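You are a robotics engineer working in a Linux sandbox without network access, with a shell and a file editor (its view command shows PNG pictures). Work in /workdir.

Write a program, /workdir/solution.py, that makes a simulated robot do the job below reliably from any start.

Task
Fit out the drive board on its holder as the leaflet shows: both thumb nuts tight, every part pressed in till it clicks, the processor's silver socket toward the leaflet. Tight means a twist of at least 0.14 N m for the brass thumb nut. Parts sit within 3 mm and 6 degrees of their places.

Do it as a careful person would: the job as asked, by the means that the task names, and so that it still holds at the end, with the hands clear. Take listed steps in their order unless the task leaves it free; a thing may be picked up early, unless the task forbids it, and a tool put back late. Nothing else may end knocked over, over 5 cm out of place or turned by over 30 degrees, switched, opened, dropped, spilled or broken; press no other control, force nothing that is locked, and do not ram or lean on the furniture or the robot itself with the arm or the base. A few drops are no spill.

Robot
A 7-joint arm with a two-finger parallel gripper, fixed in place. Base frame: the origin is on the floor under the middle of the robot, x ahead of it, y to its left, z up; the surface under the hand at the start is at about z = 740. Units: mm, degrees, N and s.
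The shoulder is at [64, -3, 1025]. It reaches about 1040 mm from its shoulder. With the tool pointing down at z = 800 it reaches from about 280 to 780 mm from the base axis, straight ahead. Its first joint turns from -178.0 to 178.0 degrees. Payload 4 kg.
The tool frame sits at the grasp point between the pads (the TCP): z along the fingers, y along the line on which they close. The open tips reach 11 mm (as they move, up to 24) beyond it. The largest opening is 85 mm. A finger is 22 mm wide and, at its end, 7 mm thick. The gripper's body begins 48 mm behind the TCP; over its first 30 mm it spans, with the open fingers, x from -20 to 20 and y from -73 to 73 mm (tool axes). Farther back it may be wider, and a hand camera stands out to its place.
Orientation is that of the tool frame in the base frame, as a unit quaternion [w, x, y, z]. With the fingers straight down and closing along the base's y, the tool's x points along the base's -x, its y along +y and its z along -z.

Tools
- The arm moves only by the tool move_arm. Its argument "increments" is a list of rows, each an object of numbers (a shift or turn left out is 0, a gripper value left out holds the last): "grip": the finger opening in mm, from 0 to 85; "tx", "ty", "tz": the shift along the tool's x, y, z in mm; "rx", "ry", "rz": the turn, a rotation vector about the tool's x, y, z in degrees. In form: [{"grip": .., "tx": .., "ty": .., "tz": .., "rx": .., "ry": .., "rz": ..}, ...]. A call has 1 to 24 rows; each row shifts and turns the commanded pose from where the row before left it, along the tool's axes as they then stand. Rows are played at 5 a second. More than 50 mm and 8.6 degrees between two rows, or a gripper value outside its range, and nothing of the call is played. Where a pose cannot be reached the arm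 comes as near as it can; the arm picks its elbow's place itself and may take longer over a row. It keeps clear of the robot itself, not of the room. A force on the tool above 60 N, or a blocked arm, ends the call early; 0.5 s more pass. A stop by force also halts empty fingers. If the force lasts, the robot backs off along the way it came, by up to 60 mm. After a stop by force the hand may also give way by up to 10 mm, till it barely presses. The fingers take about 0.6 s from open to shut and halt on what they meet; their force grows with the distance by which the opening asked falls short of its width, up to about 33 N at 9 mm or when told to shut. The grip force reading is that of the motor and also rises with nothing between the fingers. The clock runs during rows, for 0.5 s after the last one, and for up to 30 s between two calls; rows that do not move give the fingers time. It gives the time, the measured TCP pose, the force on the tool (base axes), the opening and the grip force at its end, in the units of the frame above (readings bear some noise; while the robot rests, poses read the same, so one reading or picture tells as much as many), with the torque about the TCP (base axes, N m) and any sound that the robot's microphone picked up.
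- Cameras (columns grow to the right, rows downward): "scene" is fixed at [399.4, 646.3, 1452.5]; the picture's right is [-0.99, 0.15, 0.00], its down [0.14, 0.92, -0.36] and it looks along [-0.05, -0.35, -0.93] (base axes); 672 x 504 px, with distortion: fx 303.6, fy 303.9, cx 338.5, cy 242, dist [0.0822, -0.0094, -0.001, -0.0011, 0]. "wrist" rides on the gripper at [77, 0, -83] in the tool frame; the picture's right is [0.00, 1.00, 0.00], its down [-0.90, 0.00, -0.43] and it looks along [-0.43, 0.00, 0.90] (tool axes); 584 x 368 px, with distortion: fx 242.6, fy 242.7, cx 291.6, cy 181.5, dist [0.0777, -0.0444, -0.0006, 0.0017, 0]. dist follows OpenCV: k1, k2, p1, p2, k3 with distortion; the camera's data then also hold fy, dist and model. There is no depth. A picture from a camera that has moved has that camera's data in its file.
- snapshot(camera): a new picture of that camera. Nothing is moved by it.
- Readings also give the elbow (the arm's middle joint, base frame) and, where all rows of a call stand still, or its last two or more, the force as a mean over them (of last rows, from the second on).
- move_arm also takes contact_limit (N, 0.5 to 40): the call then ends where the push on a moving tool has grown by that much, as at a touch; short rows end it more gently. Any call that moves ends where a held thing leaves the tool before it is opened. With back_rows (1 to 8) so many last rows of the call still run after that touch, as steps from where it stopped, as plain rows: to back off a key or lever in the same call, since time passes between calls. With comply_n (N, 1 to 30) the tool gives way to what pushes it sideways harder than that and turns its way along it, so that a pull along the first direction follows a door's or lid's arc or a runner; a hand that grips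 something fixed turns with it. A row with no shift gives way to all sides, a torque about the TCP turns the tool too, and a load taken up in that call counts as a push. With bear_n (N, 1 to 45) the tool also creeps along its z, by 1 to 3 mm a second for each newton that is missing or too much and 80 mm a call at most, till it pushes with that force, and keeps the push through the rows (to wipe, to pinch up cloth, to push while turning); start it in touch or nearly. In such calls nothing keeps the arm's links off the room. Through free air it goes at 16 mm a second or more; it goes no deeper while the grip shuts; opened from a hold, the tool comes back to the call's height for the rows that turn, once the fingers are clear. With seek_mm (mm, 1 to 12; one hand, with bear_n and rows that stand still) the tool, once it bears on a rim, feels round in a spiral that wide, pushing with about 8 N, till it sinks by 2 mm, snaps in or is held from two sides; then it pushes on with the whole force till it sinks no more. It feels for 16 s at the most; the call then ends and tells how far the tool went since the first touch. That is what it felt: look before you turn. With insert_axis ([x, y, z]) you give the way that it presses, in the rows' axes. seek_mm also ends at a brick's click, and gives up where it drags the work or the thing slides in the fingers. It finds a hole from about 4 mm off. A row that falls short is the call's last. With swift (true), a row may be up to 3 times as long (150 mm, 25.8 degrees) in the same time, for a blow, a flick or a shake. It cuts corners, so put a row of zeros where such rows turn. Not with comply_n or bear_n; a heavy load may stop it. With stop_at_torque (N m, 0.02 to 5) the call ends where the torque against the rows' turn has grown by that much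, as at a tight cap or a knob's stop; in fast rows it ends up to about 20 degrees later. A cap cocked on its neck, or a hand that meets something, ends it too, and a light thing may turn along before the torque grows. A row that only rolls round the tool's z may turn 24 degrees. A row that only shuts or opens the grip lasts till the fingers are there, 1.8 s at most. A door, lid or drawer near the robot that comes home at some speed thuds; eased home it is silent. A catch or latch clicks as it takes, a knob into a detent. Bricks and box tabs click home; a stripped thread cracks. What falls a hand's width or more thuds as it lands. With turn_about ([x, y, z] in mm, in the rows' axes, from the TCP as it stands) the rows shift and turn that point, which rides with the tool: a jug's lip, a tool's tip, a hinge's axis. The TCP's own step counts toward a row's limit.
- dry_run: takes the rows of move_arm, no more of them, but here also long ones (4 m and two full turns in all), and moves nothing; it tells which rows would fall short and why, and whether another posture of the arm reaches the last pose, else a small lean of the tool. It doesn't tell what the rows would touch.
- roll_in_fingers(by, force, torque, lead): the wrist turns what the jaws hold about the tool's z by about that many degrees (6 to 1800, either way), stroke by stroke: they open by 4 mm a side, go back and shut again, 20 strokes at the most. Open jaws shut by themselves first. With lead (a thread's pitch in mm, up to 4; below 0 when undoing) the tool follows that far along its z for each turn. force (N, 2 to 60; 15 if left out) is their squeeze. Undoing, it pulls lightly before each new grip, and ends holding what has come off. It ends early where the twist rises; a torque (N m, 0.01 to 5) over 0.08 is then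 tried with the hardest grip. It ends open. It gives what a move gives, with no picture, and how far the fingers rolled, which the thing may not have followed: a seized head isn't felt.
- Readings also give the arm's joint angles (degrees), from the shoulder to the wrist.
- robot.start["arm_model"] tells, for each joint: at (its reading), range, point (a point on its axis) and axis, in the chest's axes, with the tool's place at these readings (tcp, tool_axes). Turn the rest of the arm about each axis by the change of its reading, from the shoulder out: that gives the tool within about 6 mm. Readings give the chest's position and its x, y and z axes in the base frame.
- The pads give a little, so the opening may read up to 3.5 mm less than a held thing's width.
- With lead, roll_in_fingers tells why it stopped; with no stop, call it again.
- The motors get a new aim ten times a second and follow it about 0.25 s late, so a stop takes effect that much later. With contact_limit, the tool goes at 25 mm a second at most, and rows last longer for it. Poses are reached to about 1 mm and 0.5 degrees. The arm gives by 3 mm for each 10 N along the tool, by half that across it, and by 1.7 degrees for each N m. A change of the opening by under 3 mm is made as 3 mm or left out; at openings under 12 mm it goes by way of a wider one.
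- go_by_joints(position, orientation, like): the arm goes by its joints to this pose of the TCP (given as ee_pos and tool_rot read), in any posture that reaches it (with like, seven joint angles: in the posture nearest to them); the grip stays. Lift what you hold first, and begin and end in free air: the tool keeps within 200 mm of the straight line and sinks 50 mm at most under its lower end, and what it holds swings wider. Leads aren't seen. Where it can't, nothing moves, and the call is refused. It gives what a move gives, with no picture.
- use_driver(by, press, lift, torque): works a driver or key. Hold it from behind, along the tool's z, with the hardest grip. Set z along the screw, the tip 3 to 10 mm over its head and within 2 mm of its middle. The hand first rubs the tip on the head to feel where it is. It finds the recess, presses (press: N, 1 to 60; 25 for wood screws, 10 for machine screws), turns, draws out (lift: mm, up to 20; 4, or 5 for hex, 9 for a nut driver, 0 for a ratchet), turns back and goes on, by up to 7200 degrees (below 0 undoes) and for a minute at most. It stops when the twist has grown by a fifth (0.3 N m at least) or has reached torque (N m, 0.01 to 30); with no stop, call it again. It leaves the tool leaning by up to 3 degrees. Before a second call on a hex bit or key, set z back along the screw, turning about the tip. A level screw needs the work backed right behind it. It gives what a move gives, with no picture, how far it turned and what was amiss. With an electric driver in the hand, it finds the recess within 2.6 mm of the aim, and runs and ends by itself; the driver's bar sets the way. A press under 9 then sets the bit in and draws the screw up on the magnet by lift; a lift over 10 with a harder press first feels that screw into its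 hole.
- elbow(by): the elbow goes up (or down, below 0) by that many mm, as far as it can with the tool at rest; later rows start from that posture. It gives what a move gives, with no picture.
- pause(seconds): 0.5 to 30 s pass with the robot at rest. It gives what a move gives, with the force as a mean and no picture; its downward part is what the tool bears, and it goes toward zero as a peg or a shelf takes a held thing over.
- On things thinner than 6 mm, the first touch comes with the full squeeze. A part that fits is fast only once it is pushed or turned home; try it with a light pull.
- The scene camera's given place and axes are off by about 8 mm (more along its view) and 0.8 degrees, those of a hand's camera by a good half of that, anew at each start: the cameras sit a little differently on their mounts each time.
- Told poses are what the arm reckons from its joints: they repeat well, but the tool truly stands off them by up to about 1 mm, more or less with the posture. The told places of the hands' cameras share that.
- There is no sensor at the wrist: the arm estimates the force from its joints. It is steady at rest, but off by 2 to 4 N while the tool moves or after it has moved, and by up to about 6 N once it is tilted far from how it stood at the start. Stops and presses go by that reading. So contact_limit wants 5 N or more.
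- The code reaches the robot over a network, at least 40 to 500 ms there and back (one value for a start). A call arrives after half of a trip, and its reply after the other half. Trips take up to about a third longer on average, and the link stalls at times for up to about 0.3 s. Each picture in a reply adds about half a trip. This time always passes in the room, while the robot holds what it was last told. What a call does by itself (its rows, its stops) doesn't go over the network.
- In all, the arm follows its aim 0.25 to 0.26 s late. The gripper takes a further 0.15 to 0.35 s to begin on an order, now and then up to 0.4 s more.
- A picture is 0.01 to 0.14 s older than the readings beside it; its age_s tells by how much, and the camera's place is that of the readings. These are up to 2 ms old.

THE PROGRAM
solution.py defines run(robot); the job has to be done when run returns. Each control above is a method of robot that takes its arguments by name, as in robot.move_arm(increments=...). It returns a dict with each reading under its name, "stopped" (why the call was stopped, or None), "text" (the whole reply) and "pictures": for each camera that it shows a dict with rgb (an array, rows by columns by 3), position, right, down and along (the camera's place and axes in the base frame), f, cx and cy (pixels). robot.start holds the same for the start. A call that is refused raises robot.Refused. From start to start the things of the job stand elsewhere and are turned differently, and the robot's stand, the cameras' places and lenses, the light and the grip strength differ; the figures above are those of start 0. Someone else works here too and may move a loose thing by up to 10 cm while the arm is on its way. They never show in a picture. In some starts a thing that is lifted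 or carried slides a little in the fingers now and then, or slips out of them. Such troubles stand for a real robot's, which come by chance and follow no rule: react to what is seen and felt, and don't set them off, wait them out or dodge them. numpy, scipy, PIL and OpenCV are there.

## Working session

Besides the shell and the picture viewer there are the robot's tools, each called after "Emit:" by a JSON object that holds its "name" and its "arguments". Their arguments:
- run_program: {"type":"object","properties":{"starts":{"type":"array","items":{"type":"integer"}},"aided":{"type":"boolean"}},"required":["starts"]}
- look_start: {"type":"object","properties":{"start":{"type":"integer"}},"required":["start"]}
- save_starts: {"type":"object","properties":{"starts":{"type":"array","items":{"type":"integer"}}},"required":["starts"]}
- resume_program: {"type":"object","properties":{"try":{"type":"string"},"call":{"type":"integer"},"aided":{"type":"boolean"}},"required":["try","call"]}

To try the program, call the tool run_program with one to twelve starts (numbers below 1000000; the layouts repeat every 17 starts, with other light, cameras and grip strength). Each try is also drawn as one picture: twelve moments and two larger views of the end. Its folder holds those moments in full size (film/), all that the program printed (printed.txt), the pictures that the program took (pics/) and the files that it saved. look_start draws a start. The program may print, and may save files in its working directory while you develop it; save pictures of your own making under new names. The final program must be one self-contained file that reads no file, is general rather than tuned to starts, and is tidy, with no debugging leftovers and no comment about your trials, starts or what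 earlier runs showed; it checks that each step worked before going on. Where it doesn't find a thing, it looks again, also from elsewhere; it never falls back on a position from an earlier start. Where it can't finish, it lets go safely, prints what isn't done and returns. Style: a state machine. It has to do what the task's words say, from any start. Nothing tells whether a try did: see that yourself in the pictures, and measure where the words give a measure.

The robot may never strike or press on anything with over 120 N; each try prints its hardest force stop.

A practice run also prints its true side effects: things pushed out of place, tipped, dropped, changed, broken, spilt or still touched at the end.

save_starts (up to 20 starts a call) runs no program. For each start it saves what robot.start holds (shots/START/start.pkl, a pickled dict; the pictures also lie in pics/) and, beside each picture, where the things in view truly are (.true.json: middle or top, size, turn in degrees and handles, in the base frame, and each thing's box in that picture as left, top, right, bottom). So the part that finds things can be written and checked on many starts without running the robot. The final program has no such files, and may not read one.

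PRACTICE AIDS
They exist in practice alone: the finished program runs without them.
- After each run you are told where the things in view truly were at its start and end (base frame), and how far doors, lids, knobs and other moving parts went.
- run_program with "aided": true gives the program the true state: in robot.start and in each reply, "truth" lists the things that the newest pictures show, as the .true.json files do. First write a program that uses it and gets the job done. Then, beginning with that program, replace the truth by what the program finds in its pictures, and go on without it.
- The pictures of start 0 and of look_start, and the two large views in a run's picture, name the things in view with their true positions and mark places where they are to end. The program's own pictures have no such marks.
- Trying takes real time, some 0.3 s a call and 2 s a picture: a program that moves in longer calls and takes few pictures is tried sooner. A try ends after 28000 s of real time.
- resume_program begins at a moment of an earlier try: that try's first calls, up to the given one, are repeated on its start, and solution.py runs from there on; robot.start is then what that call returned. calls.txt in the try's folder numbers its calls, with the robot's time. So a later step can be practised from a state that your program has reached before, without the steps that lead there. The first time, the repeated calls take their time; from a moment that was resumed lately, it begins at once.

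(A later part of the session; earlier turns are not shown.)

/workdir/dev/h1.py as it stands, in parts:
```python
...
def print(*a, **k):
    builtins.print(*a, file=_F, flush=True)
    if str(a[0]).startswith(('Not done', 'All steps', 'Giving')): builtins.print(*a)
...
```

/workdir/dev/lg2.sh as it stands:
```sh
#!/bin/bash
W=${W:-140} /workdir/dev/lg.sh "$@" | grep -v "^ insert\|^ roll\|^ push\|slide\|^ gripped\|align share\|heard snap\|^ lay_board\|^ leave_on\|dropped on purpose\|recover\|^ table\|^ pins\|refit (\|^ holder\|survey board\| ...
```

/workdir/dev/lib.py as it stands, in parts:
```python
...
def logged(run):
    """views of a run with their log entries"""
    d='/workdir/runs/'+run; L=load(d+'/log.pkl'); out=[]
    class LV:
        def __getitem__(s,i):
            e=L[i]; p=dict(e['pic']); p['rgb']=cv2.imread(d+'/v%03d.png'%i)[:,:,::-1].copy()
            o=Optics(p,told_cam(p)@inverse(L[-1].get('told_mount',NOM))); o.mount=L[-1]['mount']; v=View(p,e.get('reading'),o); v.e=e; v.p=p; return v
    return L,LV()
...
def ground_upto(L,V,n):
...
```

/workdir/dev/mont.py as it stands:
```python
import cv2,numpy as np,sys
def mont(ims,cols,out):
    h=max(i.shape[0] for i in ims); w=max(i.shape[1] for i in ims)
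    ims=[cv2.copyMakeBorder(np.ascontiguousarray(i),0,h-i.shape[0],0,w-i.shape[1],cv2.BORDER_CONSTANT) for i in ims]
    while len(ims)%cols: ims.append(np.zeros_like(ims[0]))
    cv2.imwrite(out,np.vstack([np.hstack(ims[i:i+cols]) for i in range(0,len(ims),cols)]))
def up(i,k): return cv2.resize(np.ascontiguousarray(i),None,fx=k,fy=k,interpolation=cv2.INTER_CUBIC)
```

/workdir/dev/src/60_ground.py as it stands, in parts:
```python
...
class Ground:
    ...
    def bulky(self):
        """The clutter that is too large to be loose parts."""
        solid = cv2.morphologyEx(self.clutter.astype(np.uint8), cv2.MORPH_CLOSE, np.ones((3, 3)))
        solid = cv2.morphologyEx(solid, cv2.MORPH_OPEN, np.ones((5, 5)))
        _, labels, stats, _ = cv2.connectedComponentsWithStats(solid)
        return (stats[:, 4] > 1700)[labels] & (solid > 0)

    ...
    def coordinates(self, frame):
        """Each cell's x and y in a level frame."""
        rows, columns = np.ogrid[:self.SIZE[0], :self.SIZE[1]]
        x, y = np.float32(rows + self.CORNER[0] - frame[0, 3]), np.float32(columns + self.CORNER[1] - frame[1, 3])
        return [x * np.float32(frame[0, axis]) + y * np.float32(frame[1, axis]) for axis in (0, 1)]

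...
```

```bash
cd /workdir/dev; cat src/50_parts.py src/52_board.py src/53_kinds.py src/55_view.py; cat t44.py; cat lib.py; cat h1.py
```

```text
# ---------------------------------------------------------------------------
# The kit. A part's frame has its origin where it sits on its socket and the board's axes when seated.
# ---------------------------------------------------------------------------

def pin_rows(material, x, count, length, half=0.5):
    return [box(material, (side * x - half, side * x + half), (y - 1.1 * half, y + 1.1 * half), (-length, 0))
            for side in (-1, 1) for y in (np.arange(count) - (count - 1) / 2) * 2.54]


def headers(x, length):
    return [solid for side in (-x, x) for solid in (box("black", (side - 1.25, side + 1.25), length, (0, 2.5)),
                                                    box("solder", (side - 0.85, side + 0.85), length - 1, (4, 4.4)))]


def driver_shape(colour):
    fins = [box(colour, 10, (y - 0.7, y + 0.7), (6.22, 15.9)) for y in np.arange(-2, 3) * 3.15]
    return Shape([box(colour, 15.2, 20.3, (2.5, 4)), box(colour, 10, 14, (4, 6.2))]
                 + [box(colour + " groove", 10, 14, (6.2, 6.22))] + fins + headers(6.35, 20.3) + pin_rows("pin", 6.35, 8, 6.4))


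def wedges(diameter, z):
    rim = np.roll(disc("gleam", diameter, z, sides=20, phase=9)[1], 1, axis=0)
    return [("gleam", np.vstack([np.zeros(2), np.roll(rim, -i, axis=0)[:3]]), z) for i in range(0, 20, 2)]


NUT = Shape([disc("brass", 21, (5.4, 14), sides=20, phase=9), disc("brass", 12, (0, 5.38), sides=20, phase=9),
             disc("black", 5.8, (14.02, 14.04)), disc("black", 5.8, (-0.02, 0))] + wedges(21, (14, 14.02)) + wedges(21, (5.38, 5.4)))
BUZZER = Shape([disc("black", 17, (0, 12), sides=20, phase=9), disc("gold", 3, (12, 12.02), sides=8)]
               + pin_rows("steel", 3.8, 4, 6))
THIN_PINNED_BUZZER = Shape(BUZZER.solids[:2] + pin_rows("steel", 3.8, 4, 6, 0.25))
KNOB = Shape([disc("grey", 18.7, (0, 15.7), sides=20, phase=9), disc("black", 14.6, (15.7, 16), sides=20),
              disc("black", 7, (-0.02, 0))])
RELAY = Shape([box("orange", 15.3, 18.8, (0, 15.3))] + pin_rows("steel", 5.1, 5, 6.6))
FUSE = Shape([box("yellow", 4.7, 18.8, (0, 12.2))] + [box("steel", 0.7, (side * 2, side * 7.4), (-6.9, 0)) for side in (-1, 1)])
TERMINAL = Shape([box("green", 20.7, 11.9, (0, 13.7)), box("green", 17.7, 7.5, (-7.9, 0))]
                 + [box("black", (x - 1.8, x + 1.8), (side * 6.0, side * 5.95), (3.5, 8.2)) for x in (-7, 0, 7) for side in (-1, 1)]
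                 + [disc("steel", 4, (13.7, 14.1), (x, 0), 8) for x in (-7, 0, 7)])
PROCESSOR = Shape([box("blue", 17.8, 42.7, (2.5, 4)), box("steel", 11, (-13.3, 5), (4, 7.2)),
                   box("steel", 7.7, (13.9, 22.8), (4, 7.4)), box("steel", 3.5, (-19.3, -16.1), (4, 5))]
                  + headers(7.62, 38) + [box("pin", (side * 7.3, side * 7.9), 36, (-6.6, 0)) for side in (-1, 1)])


def socket(width, length, height, slots, slot_width, slot_length):
    return [box("black", width, length, (0, height))] + [
        box("rubber", (x - slot_width / 2, x + slot_width / 2), slot_length, (height, height + 0.02)) for x in slots]


def frame(width, length, height, wall):
    return ([box("green", width, (side * length / 2, side * (length / 2 - wall)), (0, height)) for side in (-1, 1)]
            + [box("green", (side * width / 2, side * (width / 2 - wall)), length - 2 * wall, (0, height)) for side in (-1, 1)])


DRIVER_SOCKET = socket(19.1, 24.3, 8.5, (-6.35, 6.35), 3.1, 20)
TERMINAL_SOCKET = frame(23.05, 13.05, 9, 2)
SOCKETS = {
    (-66, 2): socket(21.5, 41.4, 8.3, (-7.62, 7.62), 3.4, 38.3),
    (-44, 38): DRIVER_SOCKET,
    (-4, 38): DRIVER_SOCKET,
    (36, 38): DRIVER_SOCKET,
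    (-30, 0): socket(13.9, 13.8, 7.9, (-3.8, 3.8), 3.2, 10.2),
    (42, -1): socket(16.5, 16.5, 8.05, (-5, 5), 3.3, 12.9),
    (72, -1): socket(9.45, 20.9, 9, (0,), 3.9, 16.9),
    (-32, -44): TERMINAL_SOCKET,
    (4, -44): TERMINAL_SOCKET,
    (42, -42): [box("steel", 11.7, 11.7, (0, 6.1)), box("white", 5.4, 4.1, (6.1, 16.3))],
}
BOARD_SIZE, BOARD_THICKNESS = np.array([170.0, 120.0]), 1.6
HEAT_SINK = box("steel", (-1, 15), 30, (0, 26))
BOARD = Shape([box("board", *BOARD_SIZE, (-BOARD_THICKNESS, 0)), HEAT_SINK]
              + [solid for at, solids in SOCKETS.items() for solid in shifted(solids, *at, 0)])

HOLDER_SIZE, HOLDER_THICKNESS, POST_TOP = np.array([191.7, 135.7]), 5.0, 18.0
POSTS = {(-76, 51): 0, (0, 22): 0, (0, -22): 0, (76, 51): 13, (-76, -51): 13, (76, -51): 6}


def post(at, stud):
    return [disc("brass", 10.3, (HOLDER_THICKNESS, POST_TOP), at, 6, 30)] + (
        [disc("steel", 4.8, (POST_TOP, POST_TOP + stud), at, 8)] if stud else [])


FUSE_REST = shifted([box("stone", 30, 36, (0, 8.5)), box("rubber", 3, 16, (8.5, 8.52))], 75.2, 120.2, 0)
HOLDER = Shape([box("black", *HOLDER_SIZE, (0, HOLDER_THICKNESS))] + FUSE_REST
               + [solid for at, stud in POSTS.items() for solid in post(at, stud)])


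# The tool's pose in a part's frame, the width between the pads, and how much it counts against a plan.
Grasp = namedtuple("Grasp", "tool width cost")
ACROSS_X, ACROSS_Y = (90, 270), (0, 180)
SPINS = [turn(Z, angle) for angle in range(0, 360, 15)]


def from_above(headings, width, tips, leans=(0, -7, 7, -14, 14), at=(0, 0), cost=0.0):
    """Grasps of an upright part with the fingertips reaching down to a height."""
    return [Grasp(downward((*at, tips + PAD * abs(toward(lean)[1])), heading, lean) @ shift(0, 0, -tip_reach(width)),
                  width, cost + abs(lean) / 2) for heading in headings for lean in leans]


def by_the_ends(lean):
    """A slanting pinch of the fuse as it lies flat, which leaves its blades free."""
    tips = np.array([9.3, 0, -2]) + PAD * np.array([-toward(lean)[0], 0, toward(lean)[1]])
    return Grasp(turn(Y, -90) @ downward(tips, 0, lean) @ shift(0, 0, -tip_reach(18.8)), 18.8, abs(lean - 42))


class Kind:
    """A sort of part.

    colour: the material that gives it away; turns: how often it repeats in a full turn; is_round: whether its body is;
    rests: the turns that lay it on each side it can rest on; topples: turns from which it falls upright by itself;
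    grasps: the ways to hold it for fitting; ready: its axis that points up when one of these can be taken;
    entry: how far over its seat it starts to go in."""

    def __init__(self, name, shape, colour, turns, rests, grasps, ready=Z, entry=None, is_round=False, topples=()):
        self.name, self.shape, self.colour, self.turns, self.grasps, self.ready = name, shape, colour, turns, grasps, ready
        self.entry, self.is_round = entry or -shape.low[2], is_round
        self.twins = [turn(Z, angle) for angle in range(0, 360, 360 // turns)]
        self.rests, self.topples = [[self.resting(turn(vector)) for vector in vectors] for vectors in (rests, topples)]

    def resting(self, pose):
        """That orientation, resting on the plane z = 0 with the part's middle over the origin."""
        pose = placed(pose, np.zeros(3)) @ shift(-self.shape.middle)
        return raised(pose, -carry(pose, self.shape.corners)[:, 2].min())

    def same_side(self, pose, other):
        """Whether the part lies on the same side in both poses."""
        return any((pose @ twin)[2, :3] @ other[2, :3] > 0.95 for twin in (SPINS if self.is_round else self.twins))

    def slant(self, pose):
        """How far the part has to be tipped before it can be taken for fitting."""
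        return min(angle_between((pose @ twin)[2, :3], self.ready) for twin in self.twins)


def driver(colour):
    return Kind(colour + " driver", driver_shape(colour), colour, 2, (103 * Y, 0 * Y, 105 * X, 180 * Y),
                from_above(ACROSS_X, 10, 6))


BOARDS = Kind("board", BOARD, "board", 1, (0 * Y,),
              from_above(ACROSS_X, 16, 10, range(-45, 46, 5), (7, 0)) + from_above(ACROSS_Y, 30, 10, range(-45, 46, 5), (7, 0), 2),
              entry=13)
NUTS = Kind("thumb nut", NUT, "brass", 24, (0 * Y, 50 * Y, 90 * Y, 180 * Y), from_above([0], 21, 4, [0]), entry=11.4,
            is_round=True)
PROCESSORS = Kind("processor", PROCESSOR, "blue", 1, (0 * Y, 82 * Y, -82 * Y, 180 * Y),
                  from_above(ACROSS_X, 17.8, 0.7, (0, -7, 7)), topples=(75 * X, -75 * X))
RED_DRIVER, PURPLE_DRIVER, WHITE_DRIVER = driver("red"), driver("purple"), driver("white")
BUZZERS = Kind("buzzer", BUZZER, "black", 2, (0 * Y, 90 * Y, 180 * Y), from_above(range(0, 360, 15), 17, 2, (0, -7, 7)),
               is_round=True)
RELAYS = Kind("relay", RELAY, "orange", 2, (90 * Y, 0 * Y, 90 * X, 180 * Y),
              from_above(ACROSS_X, 15.3, 3) + from_above(ACROSS_Y, 18.8, 3))
FUSES = Kind("fuse", FUSE, "yellow", 2, (90 * Y, 90 * X, 180 * Y), [by_the_ends(lean) for lean in (37, 42)], ready=X)
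TERMINALS = Kind("terminal block", TERMINAL, "green", 2, (-90 * X, 0 * X, 90 * Y, 180 * Y),
                 from_above(ACROSS_Y, 11.9, 3) + from_above(ACROSS_X, 20.7, 3, cost=4))
KNOBS = Kind("knob", KNOB, "black", 24, (0 * Y, 90 * Y, 180 * Y), from_above([0], 18.7, 4, [0]), entry=8.9, is_round=True)

Step = namedtuple("Step", "name kind seat")


def on_socket(name, kind, at):
    return Step(name, kind, shift(*at, SOCKETS[at][0][2][1]))


# The leaflet's steps, with each seat in the board's frame. The board's y points at the leaflet.
STEPS = (
    Step("board", BOARDS, np.eye(4)),
    Step("first thumb nut", NUTS, shift(-76, -51, 0)),
    Step("second thumb nut", NUTS, shift(76, 51, 0)),
    on_socket("processor", PROCESSORS, (-66, 2)),
    on_socket("red driver", RED_DRIVER, (-44, 38)),
    on_socket("purple driver", PURPLE_DRIVER, (-4, 38)),
    on_socket("white driver", WHITE_DRIVER, (36, 38)),
    on_socket("buzzer", BUZZERS, (-30, 0)),
    on_socket("relay", RELAYS, (42, -1)),
    on_socket("fuse", FUSES, (72, -1)),
    on_socket("first terminal block", TERMINALS, (-32, -44)),
    on_socket("second terminal block", TERMINALS, (4, -44)),
    Step("knob", KNOBS, shift(42, -42, 7.4)),
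)
RIVALS = list(dict.fromkeys(step.kind for step in STEPS[1:]))


# ---------------------------------------------------------------------------
# The wrist camera
# ---------------------------------------------------------------------------

def camera_pose(picture):
    pose = shift(picture["position"])
    pose[:3, :3] = Rotation.from_matrix(np.array([picture["right"], picture["down"], picture["along"]], float).T).as_matrix()
    return pose


class Optics:
    """What is known of the wrist camera: its lens, its blur, and its place on the hand, as told and as it truly is."""

    def __init__(self, picture, reading):
        self.lens, self.blur = Lens(picture), 0.7
        self.mount = self.told_mount = inverse(reading) @ camera_pose(picture)

    def gauge(self, views):
        """Fits the told place to views from all round. The tool's readings beside them are noisy and have a level bias."""
        rows = np.vstack([np.c_[view.reading[:3, :3], np.eye(3, 2)] for view in views])
        gaps = np.concatenate([view.told[:3, 3] - view.reading[:3, 3] for view in views])
        mount = shift(np.linalg.lstsq(rows, gaps, rcond=None)[0][:3])
        mount[:3, :3] = Rotation.from_matrix([view.reading[:3, :3].T @ view.told[:3, :3] for view in views]).mean().as_matrix()
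        self.mount = self.told_mount = mount


class View:
    """A wrist picture, scaled so that the table is white, with the camera's told pose and the tool's reading."""

    def __init__(self, picture, reading, optics):
        self.told, self.reading, self.optics, self.lens = camera_pose(picture), reading, optics, optics.lens
        image = picture["rgb"].astype(np.float32)
        samples = image[:FREE_ROWS:3, ::3].reshape(-1, 3)
        light = samples.mean(1)
        plain = (light > 0.6 * np.percentile(light, 95)) & (np.ptp(samples, axis=1) < 0.3 * light)
        self.image = image / np.median(samples[plain] if plain.any() else samples, axis=0)
        self.ratio, self.busy = self.against_table()

    @property
    def hand(self):
        return self.told @ inverse(self.optics.told_mount)

    @property
    def camera(self):
        return self.hand @ self.optics.mount

    def sight(self, bodies=()):
        return Sight(self.image, self.lens, inverse(self.camera), self.optics.blur, bodies)

    def pixels(self, points):
        return self.lens.project(carry(inverse(self.camera), points))

    def shows(self, point, margin=0):
        column, row = self.pixels(point)
        return margin < column < self.lens.width - margin and margin < row < FREE_ROWS - margin

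    def points(self, pixels, height):
        """Where the rays through these pixels meet the level plane at that height."""
        rays, origin = self.lens.rays(pixels) @ self.camera[:3, :3].T, self.camera[:3, 3]
        return origin + rays * (height - origin[2]) / np.minimum(rays[:, 2:], -0.05)

    def silhouette(self, bodies):
        """The pixels that these bodies cover."""
        mask = np.zeros(self.image.shape[:2], np.uint8)
        for shape, pose in bodies:
            for corners in np.split(carry(inverse(self.camera) @ pose, shape.corners), shape.first[1:]):
                ends = np.linspace(corners, np.roll(corners, 1, axis=0), 6).reshape(-1, 3)
                if (ends[:, 2] > 20).any():
                    outline = self.lens.project(ends[ends[:, 2] > 20]).clip(-3e3, 3e3)
                    cv2.fillConvexPoly(mask, cv2.convexHull(np.round(outline).astype(np.int32)), 1)
        return mask > 0

    def against_table(self):
        """The picture over the bare table's local colour, and the pixels that show something else."""
        image = cv2.GaussianBlur(self.image, (0, 0), 0.7)
        small = cv2.resize(image, None, fx=0.25, fy=0.25, interpolation=cv2.INTER_AREA)
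        bare = (colourfulness(small) < 0.08) & (abs(small.mean(2) - 0.95) < 0.25)
        table = cv2.resize(fill_in(small, bare, 4), image.shape[1::-1], interpolation=cv2.INTER_LINEAR)
        ratio = image / np.maximum(table, 0.3)
        light = ratio.mean(2)
        edges = cv2.morphologyEx(light, cv2.MORPH_GRADIENT, np.ones((3, 3))) > 0.16
        edged = cv2.erode(cv2.dilate(edges.astype(np.uint8), np.ones((5, 5))), np.ones((7, 7))) > 0
        return ratio, edged | (colourfulness(ratio) > 0.16) | (light < 0.62) | (light > 1.17)


def colourfulness(image):
    return np.ptp(image, axis=-1) / (image.mean(-1) + 0.15)


from lib import *
seen=set()
for d in sorted(glob.glob('/workdir/runs/0[45]*_start*/log.pkl')):
    run=d.split('/')[3]; s=int(run.split('start')[1])%17
    if s in seen: continue
    try: L=load(d)
    except Exception: continue
    H=L[-1]['holder']
    T=[t for e in L for t in e['truth'] or [] if 'leaflet' in t['name']]
    if T and H is not None:
        seen.add(s); t=T[0]; print(s,(np.array(t['centre'])-H[:3,3]).round(),t['size'],t['yaw'],t['tilt'])
L,V=logged('058_start141'); n=len(L)-1
g=ground_upto(L,V,21); g.add(V[n]); H=L[n]['holder']
h=g.heights([(HOLDER,H)],H)
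r,c=g.cells(np.array([780,400.]))
im=np.hstack([bgr(g.colours[r-250:r+250,c-250:c+250]),cv2.cvtColor(np.clip((h[r-250:r+250,c-250:c+250]-740)*1.6,0,255).astype(np.uint8),cv2.COLOR_GRAY2BGR)])
cv2.imwrite('/tmp/a.png',grid([im,cv2.imread('/workdir/runs/058_start141/v%03d.png'%n)],1))
import glob,pickle,os,sys,time,json
for _f in sorted(glob.glob('/workdir/dev/src/*.py')): exec(compile(open(_f).read(),_f,'exec'))
from scipy.optimize import least_squares
from mont import mont,up
np.set_printoptions(suppress=True,precision=2,linewidth=170)
def told_cam(p):
    R=np.array([p['right'],p['down'],p['along']],float).T; u,_,vt=np.linalg.svd(R)
    T=np.eye(4); T[:3,:3]=u@vt; T[:3,3]=p['position']; return T
def told_tool(p):
    q=p['tool_rot']; T=np.eye(4); T[:3,:3]=Rotation.from_quat([*q[1:],q[0]]).as_matrix(); T[:3,3]=p['ee_pos']; return T
NOM=shift(76.8,0,-83.3)@turn(Y,-25.5)@turn(Z,90)
def norm_img(rgb):
    im=rgb.astype(np.float32); s=im[:200:3,::3].reshape(-1,3)
    l=s.mean(1); sat=(s.max(1)-s.min(1))/(l+1)
    ok=(l>0.6*np.percentile(l,95))&(sat<0.3)
    return im/np.median(s[ok],0)
def show(patch,k=5):
    h,w=patch.image.shape[:2]
    model=patch.image-patch.residual.reshape(h,w,3)
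    im=np.hstack([patch.image,model,0.7+patch.residual.reshape(h,w,3)*1.5])
    return up(np.clip(im*170,0,255).astype(np.uint8)[:,:,::-1],k)
MOUNT0=shift(3.29,2.99,-5.88)@NOM@turn([-0.13,-0.18,0.17])
def lens_of(p,d=(-0.29,-0.79,-1.08)):
    l=Lens(p); l.focal=l.focal+d[0]; l.centre=l.centre+d[1:3]; return l
def cam0(p): return told_cam(p)@inverse(NOM)@MOUNT0
def load(f): return pickle.load(open(f,'rb'))
def ortho(im,lens,pose,xr,yr,z,k):
    xs=np.arange(xr[0],xr[1],1/k); ys=np.arange(yr[1],yr[0],-1/k); gx,gy=np.meshgrid(xs,ys)
    u=lens.project(carry(pose,np.dstack([gx,gy,gx*0+z]))).astype(np.float32)
    o=cv2.remap(im,u,None,cv2.INTER_CUBIC); o[u[...,1]>215]=0; return o
def fit_shape(make,q,views,pose0,free=None,iters=12,step=0.25,margin=9,per_view=0.25,out=None,posefn=None,npose=0,gap0=3):
    """make(q)->Shape; views: sights; pose = posefn(q) or pose0. Each view may shift by per_view mm (sigma)."""
    q=np.array(q,float); free=list(range(len(q))) if free is None else free
    PF=posefn or (lambda q:pose0)
    off=np.zeros((len(views),2)); q0=q.copy()
    def pv(k,q,o): return shift(views[k].eye[:2,:3].T@o)@PF(q)
    for it in range(iters):
        sh=make(q); n=len(free); N=n+2*len(views); A=np.zeros((N,N)); b=np.zeros(N); cost=0; pts=[]
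        var=[]
        for i in free:
            d=np.zeros(len(q)); d[i]=step; var.append([(make(q+s*d),q+s*d) for s in (1,-1)])
        for k,v in enumerate(views):
            pt=Patch(v,sh,pv(k,q,off[k]),margin)
            if not pt.usable: continue
            cost+=pt.compare(pv(k,q,off[k]),gap0 if it<iters/2 else 1.5); pts.append(pt)
            def dr(s,pose): return pt.window.painted([(s,v.eye@pose)]+pt.others,pt.order,pt.colours,pt.background).reshape(-1,3)
            S=[(dr(a[0],pv(k,a[1],off[k]))-dr(c[0],pv(k,c[1],off[k])))/(2*step) for a,c in var]
            S+=[(dr(sh,pv(k,q,off[k]+e))-dr(sh,pv(k,q,off[k]-e)))/0.5 for e in np.eye(2)*0.25]
            S=np.stack(S,-1); W=(S/(1+pt.errors[:,None,None])).reshape(-1,n+2)/MISFIT**2
            idx=list(range(n))+[n+2*k,n+2*k+1]
            A[np.ix_(idx,idx)]+=W.T@S.reshape(-1,n+2); b[idx]+=W.T@pt.residual.ravel()
        A[n:,n:]+=np.eye(N-n)/per_view**2; b[n:]-=off.ravel()/per_view**2
        A[:n,:n]+=np.eye(n)*2; b[:n]-=0.3*(q-q0)[free]
        d=np.linalg.solve(A,b)*1.3; d=np.clip(d,-0.8,0.8); q[free]+=d[:n]; off+=d[n:].reshape(-1,2)
    print('cost',round(cost),'q',q.round(2),'off',np.abs(off).mean().round(2))
    return q,pts
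RUNS={s:glob.glob(f'/workdir/runs/02[345]_start{s}')[0] for s in range(17)}
def views_of(s,pre,optics=None):
    P=[load(f) for f in sorted(glob.glob(f'{RUNS[s]}/{pre}[0-9]*.pkl'))]; o=optics or Optics(P[0]); V=[View(p,o) for p in P]
    for v,p in zip(V,P): v.p=p
    return V
def bgr(im,k=170): return np.clip(im*k,0,255).astype(np.uint8)[:,:,::-1]

def optics_of(s):
    o=Optics(load(RUNS[s]+'/s0.pkl')); o.mount,H=load(f'/workdir/dev/cal_{s}.pkl'); return o,H
KINDS={'nut':NUTS,'processor':PROCESSORS,'red':RED_DRIVER,'purple':PURPLE_DRIVER,'white':WHITE_DRIVER,'relay':RELAYS,'buzzer':BUZZERS,'fuse':FUSES,'terminal':TERMINALS,'knob':KNOBS}
def kind_of(name): return next((k for n,k in KINDS.items() if n in name),None)

def logged(run):
    """views of a run with their log entries"""
    d='/workdir/runs/'+run; L=load(d+'/log.pkl'); out=[]
    class LV:
        def __getitem__(s,i):
            e=L[i]; p=dict(e['pic']); p['rgb']=cv2.imread(d+'/v%03d.png'%i)[:,:,::-1].copy()
            o=Optics(p,told_cam(p)@inverse(L[-1].get('told_mount',NOM))); o.mount=L[-1]['mount']; v=View(p,e.get('reading'),o); v.e=e; v.p=p; return v
    return L,LV()
def lab(im,t):
    im=np.ascontiguousarray(im); cv2.putText(im,str(t),(2,12),0,0.42,(0,0,255),1); return im
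def grid(ims,n):
    h=max(i.shape[0] for i in ims); w=max(i.shape[1] for i in ims)
    ims=[cv2.copyMakeBorder(i,0,h-i.shape[0],0,w-i.shape[1],0) for i in ims]; ims+=[ims[0]*0]*(-len(ims)%n)
    return np.vstack([np.hstack(ims[i:i+n]) for i in range(0,len(ims),n)])

def kin():
    return Kinematics(load(sorted(glob.glob('/workdir/shots/*/start.pkl'))[0]))
def ground_upto(L,V,n):
    g=Ground(); H=L[n]['holder']
    for i in range(n+1):
        e=L[i]
        if e['name'] in ('look_over_table','examine','leads','plan') or (e['name']=='measure_holder' and i<13):
            b=[(HOLDER,H)]+([(BOARD,e['board'])] if e['board'] is not None else [])
            g.add(V[i],b); g.wipe(HOLDER,H,4)
        if e['board'] is not None: g.wipe(BOARD,e['board'],6)
    return g


# ---- development hooks ----
import pickle, sys, time
np.set_printoptions(suppress=True, precision=2, linewidth=170)
import builtins, traceback
_F = open('dbg.txt', 'w')
def print(*a, **k):
    builtins.print(*a, file=_F, flush=True)
    if str(a[0]).startswith(('Not done', 'All steps', 'Giving')): builtins.print(*a)
LOG = []; DEV = dict(t=0, truth=None, calls=0)
def _wrap(cls, name, after=None, before=None):
    old = getattr(cls, name)
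    def new(self, *a, **k):
        if before: before(self, *a, **k)
        r = old(self, *a, **k)
        if after: after(self, r, *a, **k)
        return r
    new.__name__ = name
    setattr(cls, name, new)
_PLAIN = ('t:', 'ee_pos', 'tool_rot', 'force', 'torque', 'gripper_width', 'grip_force', 'joint angles', 'elbow', 'chest', 'heard', 'mean force', 'joints allow', 'stops so far')
def _take(arm, r, reply):
    DEV['t'] = reply['t']; DEV['reply'] = reply; DEV['gf'] = reply['grip_force']
    odd = [l for l in reply.get('text', '').split('\n') if l and not l.startswith(_PLAIN)]
    if odd and not DEV.get('quiet') and reply['t'] > 0 and 'fingers rolled' not in reply: print('   text', reply['t'], ' / '.join(odd)[:260])
    if reply.get('heard'): print('   heard', reply['heard'], reply['t'])
_wrap(Arm, 'take', _take)
_KEY = {'board': 'drive board', 'thumb nut': 'nut', 'fuse': 'yellow fuse', 'red driver': 'red motor', 'purple driver': 'purple motor', 'white driver': 'white motor', 'terminal block': 'terminal', 'relay': 'orange relay'}
def _true(job, pose):
    k = job.step.kind; c = carry(pose, k.shape.middle)
    T = [t for t in DEV['truth'] or [] if _KEY.get(k.name, k.name) in t['name']]
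    if not T: return ''
    t = min(T, key=lambda t: norm(t['centre'] - c))
    return f"err {c - t['centre']} yaw {t['yaw']} tilt {t['tilt']}"
def _look(job):
    r = job.robot.snapshot(camera='wrist'); p = r['pictures']['wrist']; DEV['truth'] = r.get('truth')
    view = View(p, job.arm.reading, job.optics); job.arm.seen_at(view.hand)
    f = sys._getframe(1); names = []
    while f and len(names) < 4: names.append(f.f_code.co_name); f = f.f_back
    name = [n for n in names if n not in ('look_at', 'new', 'note')][0]
    cv2.imwrite('v%03d.png' % len(LOG), p['rgb'][:, :, ::-1])
    LOG.append(dict(name=name, step=len(job.done), pic={k: v for k, v in p.items() if k != 'rgb'}, hold=job.hold, part=job.part, board=job.board, holder=job.holder, opening=job.arm.opening,
                    truth=DEV['truth'], mount=job.optics.mount, told_mount=job.optics.told_mount, offset=job.arm.offset, reading=job.arm.reading, t=DEV['t'], goal=job.move.goal if job.move else None, taken=job.move.part if job.move else None))
    pickle.dump(LOG, open('log.pkl', 'wb'))
    return view
Job.look = _look
def _state(name):
    _wrap(Job, name, before=lambda job: print(f"[{DEV['t']:.0f} v{len(LOG)}] {name} {job.step.name if job.todo else ''}", flush=True))
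for _n in 'survey measure_holder recover finish'.split(): _state(_n)
_wrap(Job, 'measure_holder', lambda job, r: print('   holder', job.holder[:3, 3] if job.holder is not None else None, job.optics.mount[:3, 3] - job.optics.told_mount[:3, 3], job.optics.told_mount[:3, 3], difference(shift(76.8, 0, -83.3) @ turn(Y, -25.5) @ turn(Z, 90), job.optics.told_mount)[3:]))
_rec = recognise
def recognise(view, bodies, spot, kind, rivals, *a):
    t0 = time.process_time(); M = _rec(view, bodies, spot, kind, rivals, *a); m = M[0] if M else None
    print(f"   v{len(LOG)-1} want {kind.name} at {spot[:2]}:", (m.kind.name, round(m.flaw, 2), 'up', m.pose[2, :3]) if m else None)
    return M
def _plan(job, r):
    m = job.move; a, b = m.part @ m.grasp.tool, m.goal @ m.grasp.tool
    print(f"[{DEV['t']:.0f}] plan {job.step.name}: {'FIT' if m.to_seat else 'put'} c{m.cost:.0f} w{m.grasp.width} lean {lean_of(a):.0f}>{lean_of(b):.0f} from {m.part[:2,3]} to {m.goal[:2,3]}", flush=True)
_wrap(Job, 'plan', _plan)
_jd = judge
def judge(*a):
    r = _jd(*a); DEV['flaw'] = r[0].flaw if r else None; DEV['flaws'] = [round(float(m.flaw), 2) for m in r[:2]]; return r
_lb = locate_board
def locate_board(*a, **k):
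    r = _lb(*a, **k); DEV['share'] = r[1]; DEV['bd'] = difference(a[1], r[0]); return r
_wrap(Job, 'still_there', lambda job, r, view, part: print(f"   v{len(LOG)-1} refit", None if r is None else (difference(part, r), _true(job, r)), 'flaw', round(DEV.get('flaw') or 0, 2)))
_wrap(Job, 'feel_table', lambda job, r, *a: print('   table', round(r, 2)))
def _pick(job, r):
    job.hold is not None and print('   gripped', job.arm.opening, round(DEV['gf']), difference(inverse(job.move.grasp.tool), job.hold))
_wrap(Job, 'pick', _pick)
#_wrap(Job, 'pick', lambda job, r: job.hold is not None and print('   gripped', job.arm.opening, difference(inverse(job.move.grasp.tool), job.hold)))
_wrap(Job, 'align', lambda job, r: print(f"   v{len(LOG)-1} align share {DEV['share']:.2f}", DEV['bd'], job.arm.opening, _true(job, job.arm.pose @ job.hold) if job.hold is not None else ''))
def _bear(job, r, tool, height, force, wiggle=0):
    arm = job.arm; p = job.seat[:3, 3] + height * Z
    ref = carry(arm.pose @ inverse(tool), job.seat[:3, 3]) - job.seat[:3, 3]
    print(f"   {sys._getframe(2).f_code.co_name.replace('sinks', 'insert')} {force} {wiggle} at {ref.round(1)} F {arm.force} w {arm.opening}")
_wrap(Job, 'bear', _bear)
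def _rolled(arm, r, reply):
    if 'fingers rolled' in reply: DEV['roll'] = reply
_wrap(Arm, 'take', _rolled)
def _roll(arm, r, pose, *a):
    R = DEV['roll']; y = ''
    if DEV['truth'] is not None and a[0] < 700:
        y = [(t['centre'][2], t['yaw']) for t in DEV['job'].robot.snapshot(camera='wrist')['truth'] if 'nut' in t['name'] and apart(np.array(t['centre']), pose[:3, 3]) < 10]
    print('   roll', a[:3], R['fingers rolled'], r, (R['stopped'] or '')[:30] if not r else '', R['joint angles'][2::4], y)
_wrap(Arm, 'roll', _roll)
_tp = turn_of_pins
def turn_of_pins(view, hold, opening):
    r = _tp(view, hold, opening); job = DEV['job']
    T = [t for e in LOG if e['truth'] for t in e['truth'] if 'buzzer' in t['name'] and t['tilt'] < 3 and t['centre'][2] < 751]
    print('   pins', r[0], round(r[1], 2), 'err', T and round(wrap(2 * (r[0] - T[-1]['yaw'] + bearing(job.move.part[:3, 0]))) / 2))
    return r
_wrap(Job, 'second_look', lambda job, r, spot, poses: print('   second', DEV.get('flaws'), r[2, :3], _true(job, r)))
_wrap(Job, 'slide', lambda job, r, view: print(f"   v{len(LOG)-1} slide {r[0]:.1f} tilt {r[1]:.0f}"))
_arrived = Arm.arrived
def _arr(arm, pose):
    e = difference(pose, arm.pose); r = _arrived(arm, pose)
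    if not r: print('   short', DEV['t'], e, arm.pose[:3, 3], DEV['reply']['joint angles'], arm.kinematics.joints(arm.pose))
    return r
Arm.arrived = _arr
_wrap(Job, 'take_posture', before=lambda job, *a: DEV["t"] > 0 and print('   POSTURE', DEV['t'], job.arm.pose[:3, 3], job.arm.joints, job.arm.kinematics.joints(job.arm.pose).round()))
_re = Arm.raise_elbow
def _raise(arm):
    j, p = arm.joints[2], arm.pose; DEV['quiet'] = True
    try: _re(arm)
    finally:
        DEV['quiet'] = False
        if abs(j) > 15: DEV.setdefault('elbows', []).append((j, arm.joints[2], norm(difference(p, arm.pose)[:3])))
Arm.raise_elbow = _raise
def _elbows(job):
    E = np.abs(DEV.get('elbows', [(0, 0, 0)])); print('elbows', len(E), np.median(E, 0), E.max(0))
_wrap(Job, 'finish', before=_elbows)
_wrap(Job, 'run', before=lambda job: DEV.update(job=job), after=lambda job, r: print('end t', DEV['t'], 'cpu', round(time.process_time())))
_run = run
def run(robot):
    try: _run(robot)
    except Exception:
        print(traceback.format_exc()[-1500:]); builtins.print('CRASH')
_sm = stray_match
def stray_match(views, earlier, kind, board, solids):
    t0 = time.process_time(); m = _sm(views, earlier, kind, board, solids)
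    print(f"   v{len(LOG)-3} stray", m and (round(m.flaw, 2), carry(inverse(board) @ m.pose, kind.shape.middle), 'tilt', round(angle_between(m.pose[:3, 2], Z)), _true(DEV['job'], m.pose)), '%.0fs' % (time.process_time() - t0))
    return m
_wrap(Planner, 'retrieval', lambda p, m, pose: print('   retrieval', m and (round(m.cost), m.grasp.width, 'lean', round(lean_of(pose @ m.grasp.tool)), 'side', round((pose @ m.grasp.tool)[2, 1], 2))))
_wrap(Job, 'retrieve', lambda job, r: print('   retrieved'))
_wrap(Job, 'take', lambda job, r, *a: sys._getframe(2).f_code.co_name == 'retrieve' and print('   took', job.arm.opening))
_wrap(Arm, 'grip', lambda arm, r, o: o == 0 and DEV.update(shut=arm.opening))
_wrap(Job, 'recover', before=lambda job: print('   opening', job.arm.opening, job.arm.pose[:3, 3]))
```

```bash
cd /workdir/dev; export OMP_NUM_THREADS=1; python3 t44.py; ./lg2.sh 058_start141 | head -30; cat src/65_locate.py
```

```text
0 [300.  -2. 133.] [420.0, 193.0, 265.0] -87.0 0
2 [309.  -1. 133.] [420.0, 193.0, 265.0] -90.0 0
3 [301.  31. 133.] [420.0, 193.0, 265.0] -89.0 0
5 [306. -99. 133.] [420.0, 193.0, 265.0] -93.0 0
7 [313.   9. 133.] [420.0, 193.0, 265.0] -91.0 0
9 [300. -57. 133.] [420.0, 193.0, 265.0] -89.0 0
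12 [306. -26. 133.] [420.0, 193.0, 265.0] -93.0 0
14 [306.  23. 133.] [420.0, 193.0, 265.0] -89.0 0
1 [309.  -1. 133.] [420.0, 193.0, 265.0] -90.0 0
4 [307. -55. 133.] [420.0, 193.0, 265.0] -90.0 0
6 [315. -92. 133.] [420.0, 193.0, 265.0] -91.0 0
8 [310.  -1. 133.] [420.0, 193.0, 265.0] -90.0 0
10 [309.   1. 133.] [420.0, 193.0, 265.0] -90.0 0
11 [318.  68. 133.] [420.0, 193.0, 265.0] -90.0 0
13 [318. -62. 132.] [420.0, 193.0, 265.0] -91.0 0
15 [ 308. -650.  133.] [420.0, 193.0, 265.0] -90.0 0
16 [308.  -8. 133.] [420.0, 193.0, 265.0] -92.0 0
[122] plan board: FIT c16 w30 lean -25>-25 from [749.38 486.38] to [617.32 245.27]
 v22 refit None flaw 0
Giving up: there is no way to take the board
elbows 12 [27.05 14.3 0.24] [53.2 24.9 0.65]
[132 v25] finish board
Not done: board, first thumb nut, second thumb nut, processor, red driver, purple driver, white driver, buzzer, relay, fuse, first terminal 
end t 139.7 cpu 13
# ---------------------------------------------------------------------------
# Measuring the holder, the camera and the board
# ---------------------------------------------------------------------------

def holder_marks(view, pose, search, with_posts=True):
    sight = view.sight()
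    marks = [outline_marks(view.image.mean(2), view.lens, sight.eye @ pose, HOLDER_SIZE, (0, HOLDER_THICKNESS), search)]
    for at, stud in POSTS.items():
        anchor = np.array([*at, POST_TOP])
        if with_posts and view.shows(carry(pose, anchor), 10):
            marks.append(landmark(sight._replace(eye=sight.eye @ pose), Shape(post(at, stud)), np.eye(4), anchor))
    marks = joined(marks)
    return chosen(marks, clear_of_hand(marks.pixels) & (carry(sight.eye @ pose, marks.points)[:, 2] > 50))


def calibrate(views, holder):
    """Fits the camera's mount to views of the holder from all round.

    Returns the holder's pose and the median error in pixels."""
    optics = views[0].optics
    scatter = np.r_[5, 5, 6, 0.6, 0.6, 0.6, 20, 20, 0.7, 5, np.tile([0.25, 0.25, 0.25, 0.05, 0.05, 0.05], len(views))]

    def apply(unknowns):
        """Sets the mount; returns the holder's pose, and that pose as each view sees it."""
        values = unknowns * scatter
        optics.mount = shift(values[:3]) @ optics.told_mount @ turn(values[3:6])
        pose = shift(values[6:9]) @ holder @ turn(Z, values[9])
        return pose, [view.hand @ inverse(view.hand @ nudge(own)) @ pose for view, own in zip(views, values[10:].reshape(-1, 6))]

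    def errors(unknowns):
        return np.hstack([mark_errors(found, view.lens, inverse(view.camera) @ pose)
                          for view, pose, found in zip(views, apply(unknowns)[1], marks)])

    unknowns = np.zeros(len(scatter))
    for search in (16, 8, 3, 2.5):
        marks = [holder_marks(view, pose, search, search < 5) for view, pose in zip(views, apply(unknowns)[1])]
        unknowns = robust_fit(errors, unknowns, search / 2)
    error = float(np.median(np.abs(errors(unknowns))))
    return apply(unknowns)[0], error


def robust_fit(errors, unknowns, tolerance, steps=3):
    """Least squares that discounts errors beyond the tolerance. The unknowns are expected within about 1 of zero."""
    for _ in range(steps):
        now = errors(unknowns)
        slopes = np.array([errors(unknowns + 0.01 * axis) - now for axis in np.eye(len(unknowns))]).T / 0.01
        step = np.zeros(len(unknowns))
        for _ in range(6):
            weighted = slopes.T / (1 + ((now + slopes @ step) / tolerance) ** 2)
            step = -np.linalg.solve(weighted @ slopes + np.eye(len(step)), weighted @ now + unknowns)
        unknowns = unknowns + step
    return unknowns


def locate_board(view, guess, scatter, extras=None, searches=(3, 2.5)):
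    """The board's pose, and the share of the marks that agree with it. extras: solids that stand on the sockets."""
    sight, feature = view.sight(), -3 * greenness(view.image)
    scatter = np.asarray(scatter, float)
    unknowns = np.zeros(6)
    for search in searches:
        eye = sight.eye @ guess @ nudge(unknowns * scatter)
        marks = [outline_marks(feature, view.lens, eye, BOARD_SIZE, (-BOARD_THICKNESS, 0), search, False)]
        for at, solids in SOCKETS.items():
            anchor = np.array([*at, 6.0])
            if search == searches[-1] and view.shows(carry(view.camera @ eye, anchor), 8):
                shape = Shape(shifted(solids, *at, 0) + (extras or {}).get(at, []))
                marks.append(landmark(sight._replace(eye=eye), shape, np.eye(4), anchor))
        marks = joined(marks)
        marks = chosen(marks, clear_of_hand(marks.pixels) & (carry(eye, marks.points)[:, 2] > 40))

        def errors(unknowns):
            return mark_errors(marks, view.lens, sight.eye @ guess @ nudge(unknowns * scatter))

        unknowns = robust_fit(errors, unknowns, search / 2.5)
    return guess @ nudge(unknowns * scatter), float((np.abs(errors(unknowns)) < 1.5).sum() / (len(marks.points) + 5))


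@functools.cache
def board_pattern():
    """Points of the board's bare face, points just outside its outline, and points on its black sockets."""
    plane = lattice((-89, 89), (-64, 64), (0, 0), 4)
    outside = (abs(plane[:, :2]) - BOARD_SIZE / 2).max(1)
    covered = np.any([((plane[:, :2] > outline.min(0) - 4) & (plane[:, :2] < outline.max(0) + 4)).all(1)
                      for _, outline, _ in BOARD.solids[1:]], axis=0)
    tops = [lattice(*zip(outline.min(0) + 3, outline.max(0) - 3), (top, top), 4)
            for material, outline, (_, top) in BOARD.solids if material == "black"]
    return plane[(outside < -2) & ~covered][::2], plane[outside > 3], np.vstack(tops)


def board_match(view, poses):
    """For each pose, from 0 to 1, how well the green in the picture suits the board."""
    green = np.clip(cv2.GaussianBlur(greenness(view.image) / (view.image.mean(2) + 0.15), (0, 0), 0.7) / 0.2, 0, 1)

    def share(points, pose):
        pixels = view.pixels(carry(pose, points)).astype(np.float32)
        pixels = pixels[clear_of_hand(pixels) & (pixels[:, 0] > 0) & (pixels[:, 0] < view.lens.width - 1)]
        return cv2.remap(green, pixels[None], None, cv2.INTER_LINEAR).mean() if len(pixels) > len(points) / 5 else 0.5

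    return np.array([share(bare, pose) - share(rim, pose) - share(tops, pose) for bare, rim, tops in [board_pattern()] for pose in poses])


def shows_board(view, pose):
    return board_match(view, [pose])[0] > 0.62


def boards_in(views):
    """Rough poses of what may be the board in these views."""
    ground = Ground()
    for view in views:
        ground.add(view)
    return ground.boards()


def search_board(view, guess):
    """The board's pose near a rough guess, either way round, on the table or aslant on something; None if it doesn't show."""
    poses = [guess @ shift(x, y, z) @ turn(Z, yaw + flip)
             for x, y, yaw in lattice((-24, 24), (-24, 24), (-8, 8), 4) for flip in (0, 180) for z in (0, 12, 24)]
    pose, _ = locate_board(view, poses[board_match(view, poses).argmax()], (5, 5, 10, 8, 8, 3), searches=(12, 7, 4, 3, 2.5))
    if pose[2, 3] < guess[2, 3] + 4 and angle_between(pose[:3, 2], Z) < 2:
        flat = shift(*pose[:2, 3], guess[2, 3]) @ turn(Z, bearing(pose[:3, 0]))
        pose, _ = locate_board(view, flat, (4, 4, 2, 1, 1, 3), searches=(4, 3, 2.5))
    return pose if shows_board(view, pose) else None
```

View /tmp/a.png

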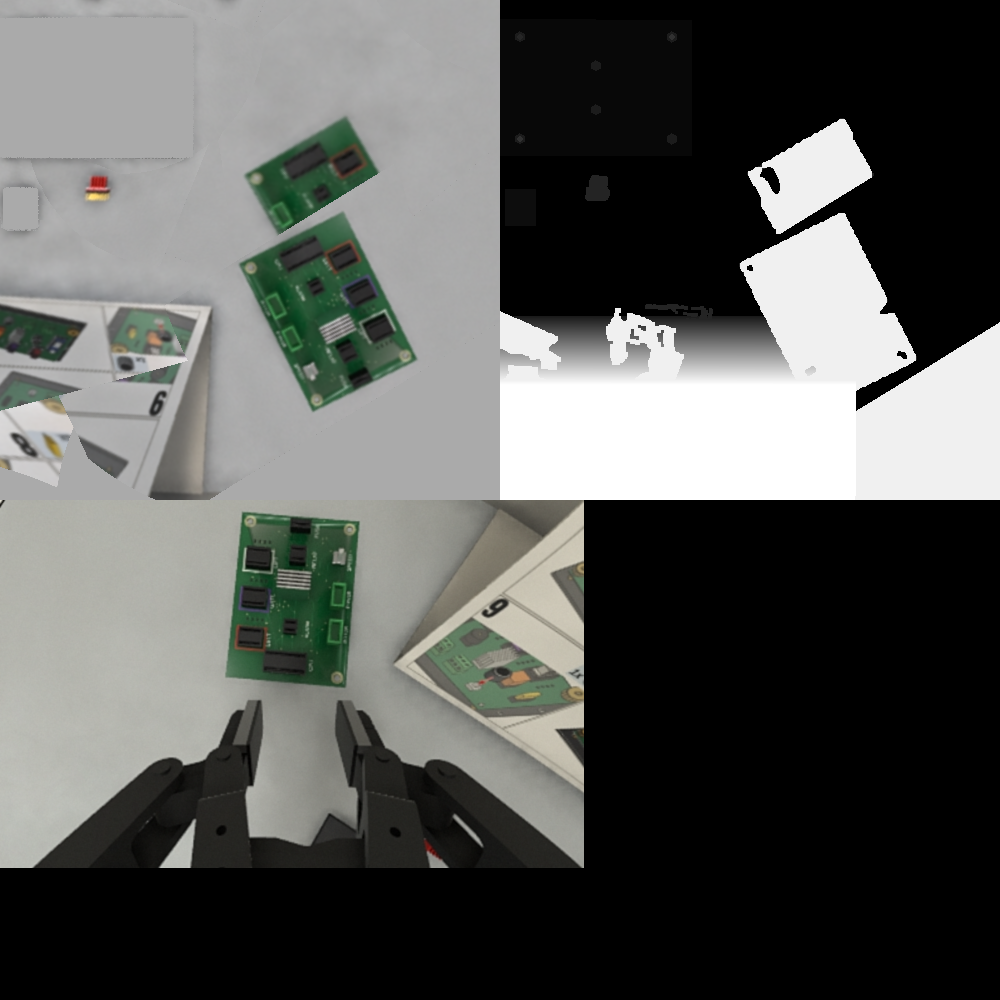

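View /workdir/start0/pics/000_scene.png

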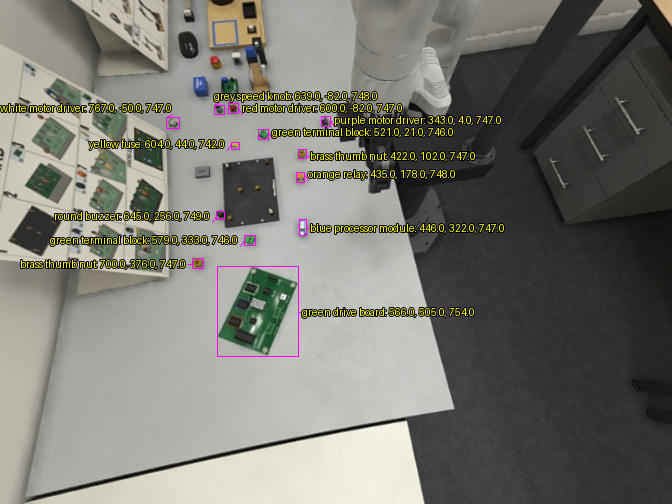

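```bash
cd /workdir/dev; export OMP_NUM_THREADS=1; cat > t45.py <<'E'
from lib import *
for d in sorted(glob.glob('/workdir/runs/0[45]*_start*/log.pkl'))[-60:]:
    run=d.split('/')[3]; s=int(run.split('start')[1])
    try: L,V=logged(run)
    except Exception: continue
    H=L[-1]['holder']
    T=[t for e in L for t in e['truth'] or [] if 'leaflet' in t['name'] and abs(t['centre'][1]-H[1,3])<200] if H is not None else []
    nb=[i for i,e in enumerate(L) if e['board'] is not None]
    if not T or not nb or L[0]['name']!='look_over_table': continue
    g=ground_upto(L,V,nb[0])
    along,behind=g.coordinates(H)
    true=-(T[0]['centre'][1]+210-H[1,3])
    solid=cv2.morphologyEx(g.clutter.astype(np.uint8),cv2.MORPH_OPEN,np.ones((3,3)))>0
    out=[]
    for m in (solid,solid&(g.sharpness>0)):
        p=m&(abs(behind-250)<22)&(along>-280)
        out.append(round(float(along[p].min(initial=0)-true)))
    print(run,s%17,round(true),out,flush=True)
E
timeout 570 python3 t45.py
```

```text
042_start60 9 -153 [-127, 3]
042_start63 12 -184 [-96, -7]
042_start65 14 -233 [4, 4]
043_start54 3 -241 [-39, -5]
043_start56 5 -111 [-169, -6]
043_start60 9 -153 [-127, 7]
044_start54 3 -241 [-39, 8]
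044_start56 5 -111 [-169, -6]
044_start60 9 -153 [-127, 7]
045_start51 0 -208 [-65, -65]
045_start53 2 -209 [-71, -32]
045_start58 7 -219 [-6, -6]
046_start51 0 -208 [-70, -70]
046_start52 1 -209 [-71, 18]
046_start53 2 -209 [-71, -33]
046_start54 3 -241 [-38, -8]
046_start55 4 -155 [-125, -7]
046_start56 5 -111 [-169, -7]
046_start57 6 -118 [-1, -1]
046_start58 7 -219 [-5, -5]
046_start59 8 -209 [-6, -6]
046_start60 9 -153 [-127, 7]
046_start61 10 -211 [-68, 9]
046_start62 11 -278 [-1, -1]
048_start51 0 -208 [-64, -64]
048_start52 1 -209 [-71, 20]
048_start53 2 -209 [-70, -32]
048_start54 3 -241 [-39, 8]
048_start55 4 -155 [-125, -4]
048_start56 5 -111 [-169, -6]
048_start57 6 -118 [-1, -1]
048_start63 12 -184 [-95, -8]
048_start64 13 -148 [0, 0]
048_start65 14 -233 [5, 5]
048_start66 15 -182 [-98, 10]
048_start67 16 -202 [-78, -5]
049_start75 7 -219 [0, 0]
049_start76 8 -210 [-3, -3]
049_start77 9 -154 [-126, 14]
049_start78 10 -211 [-69, 6]
049_start79 11 -277 [-3, -3]
049_start80 12 -184 [-95, -6]
049_start81 13 -148 [-4, -4]
049_start82 14 -234 [-46, -46]
049_start83 15 -183 [-97, 19]
049_start84 16 -203 [-76, -1]
049_start85 0 -208 [-63, -63]
049_start86 1 -210 [-70, 21]
058_start100 15 -181 [-99, 9]
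058_start103 1 -210 [-70, -4]
058_start107 5 -111 [-169, -7]
058_start108 6 -117 [-3, -3]
058_start119 0 -208 [12, 12]
058_start122 3 -243 [-37, 9]
058_start141 5 -111 [-169, -6]
058_start169 16 -203 [-76, -5]
058_start180 10 -209 [-70, -1]
058_start185 15 -181 [-99, 4]
058_start194 7 -219 [-5, -5]
058_start80 12 -184 [-96, -6]
```

```bash
cd /workdir/dev; export OMP_NUM_THREADS=1; python3 - <<'E'
import re
s=open('t45.py').read()
s=s.replace("for m in (solid,solid&(g.sharpness>0)):","seen=g.sharpness>0\n    op=lambda k: cv2.morphologyEx((g.clutter&seen).astype(np.uint8),cv2.MORPH_OPEN,np.ones((k,k)))>0\n    for m in (solid&seen,op(7),op(11),g.bulky()&seen,g.bulky()):")
s=s.replace("[-60:]","[-34:]")
open('t45.py','w').write(s)
E
timeout 570 python3 t45.py
```

```text
048_start53 2 -209 [-32, 6, 28, -32, -70]
048_start54 3 -241 [8, 11, 29, 8, -39]
048_start55 4 -155 [-4, -4, -3, -10, -125]
048_start56 5 -111 [-6, -4, 80, -6, -169]
048_start57 6 -118 [-1, -1, -1, 56, 56]
048_start63 12 -184 [-8, 5, 28, 11, -95]
048_start64 13 -148 [0, 17, 54, 43, 43]
048_start65 14 -233 [5, 5, 23, -47, -47]
048_start66 15 -182 [10, 12, 17, 10, -98]
048_start67 16 -202 [-5, 6, 81, 16, -78]
049_start75 7 -219 [0, 8, 86, 156, 156]
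049_start76 8 -210 [-3, -3, 50, -4, -4]
049_start77 9 -154 [14, 14, 84, 21, -126]
049_start78 10 -211 [6, 11, 37, 20, -69]
049_start79 11 -277 [-3, -3, -3, -3, -3]
049_start80 12 -184 [-6, 0, 74, 11, -95]
049_start81 13 -148 [-4, 8, 57, 48, 48]
049_start82 14 -234 [-46, 6, 6, -46, -46]
049_start83 15 -183 [19, 24, 24, 19, -97]
049_start84 16 -203 [-1, 7, 51, 35, -76]
049_start85 0 -208 [-63, -62, 82, -65, -65]
049_start86 1 -210 [21, 40, 45, 21, -70]
058_start100 15 -181 [9, 12, 15, -54, -99]
058_start103 1 -210 [-4, 4, 25, -4, -70]
058_start107 5 -111 [-7, -4, 33, -5, -169]
058_start108 6 -117 [-3, -2, -2, -3, -3]
058_start119 0 -208 [12, 12, 135, 12, 12]
058_start122 3 -243 [9, 9, 35, 9, -37]
058_start141 5 -111 [-6, 3, 32, 13, -169]
058_start169 16 -203 [-5, 5, 80, 31, -76]
058_start180 10 -209 [-1, 8, 48, 16, -70]
058_start185 15 -181 [4, 7, 8, 4, -99]
058_start194 7 -219 [-5, -2, 61, 37, 37]
058_start80 12 -184 [-6, -4, 74, 11, -96]
```

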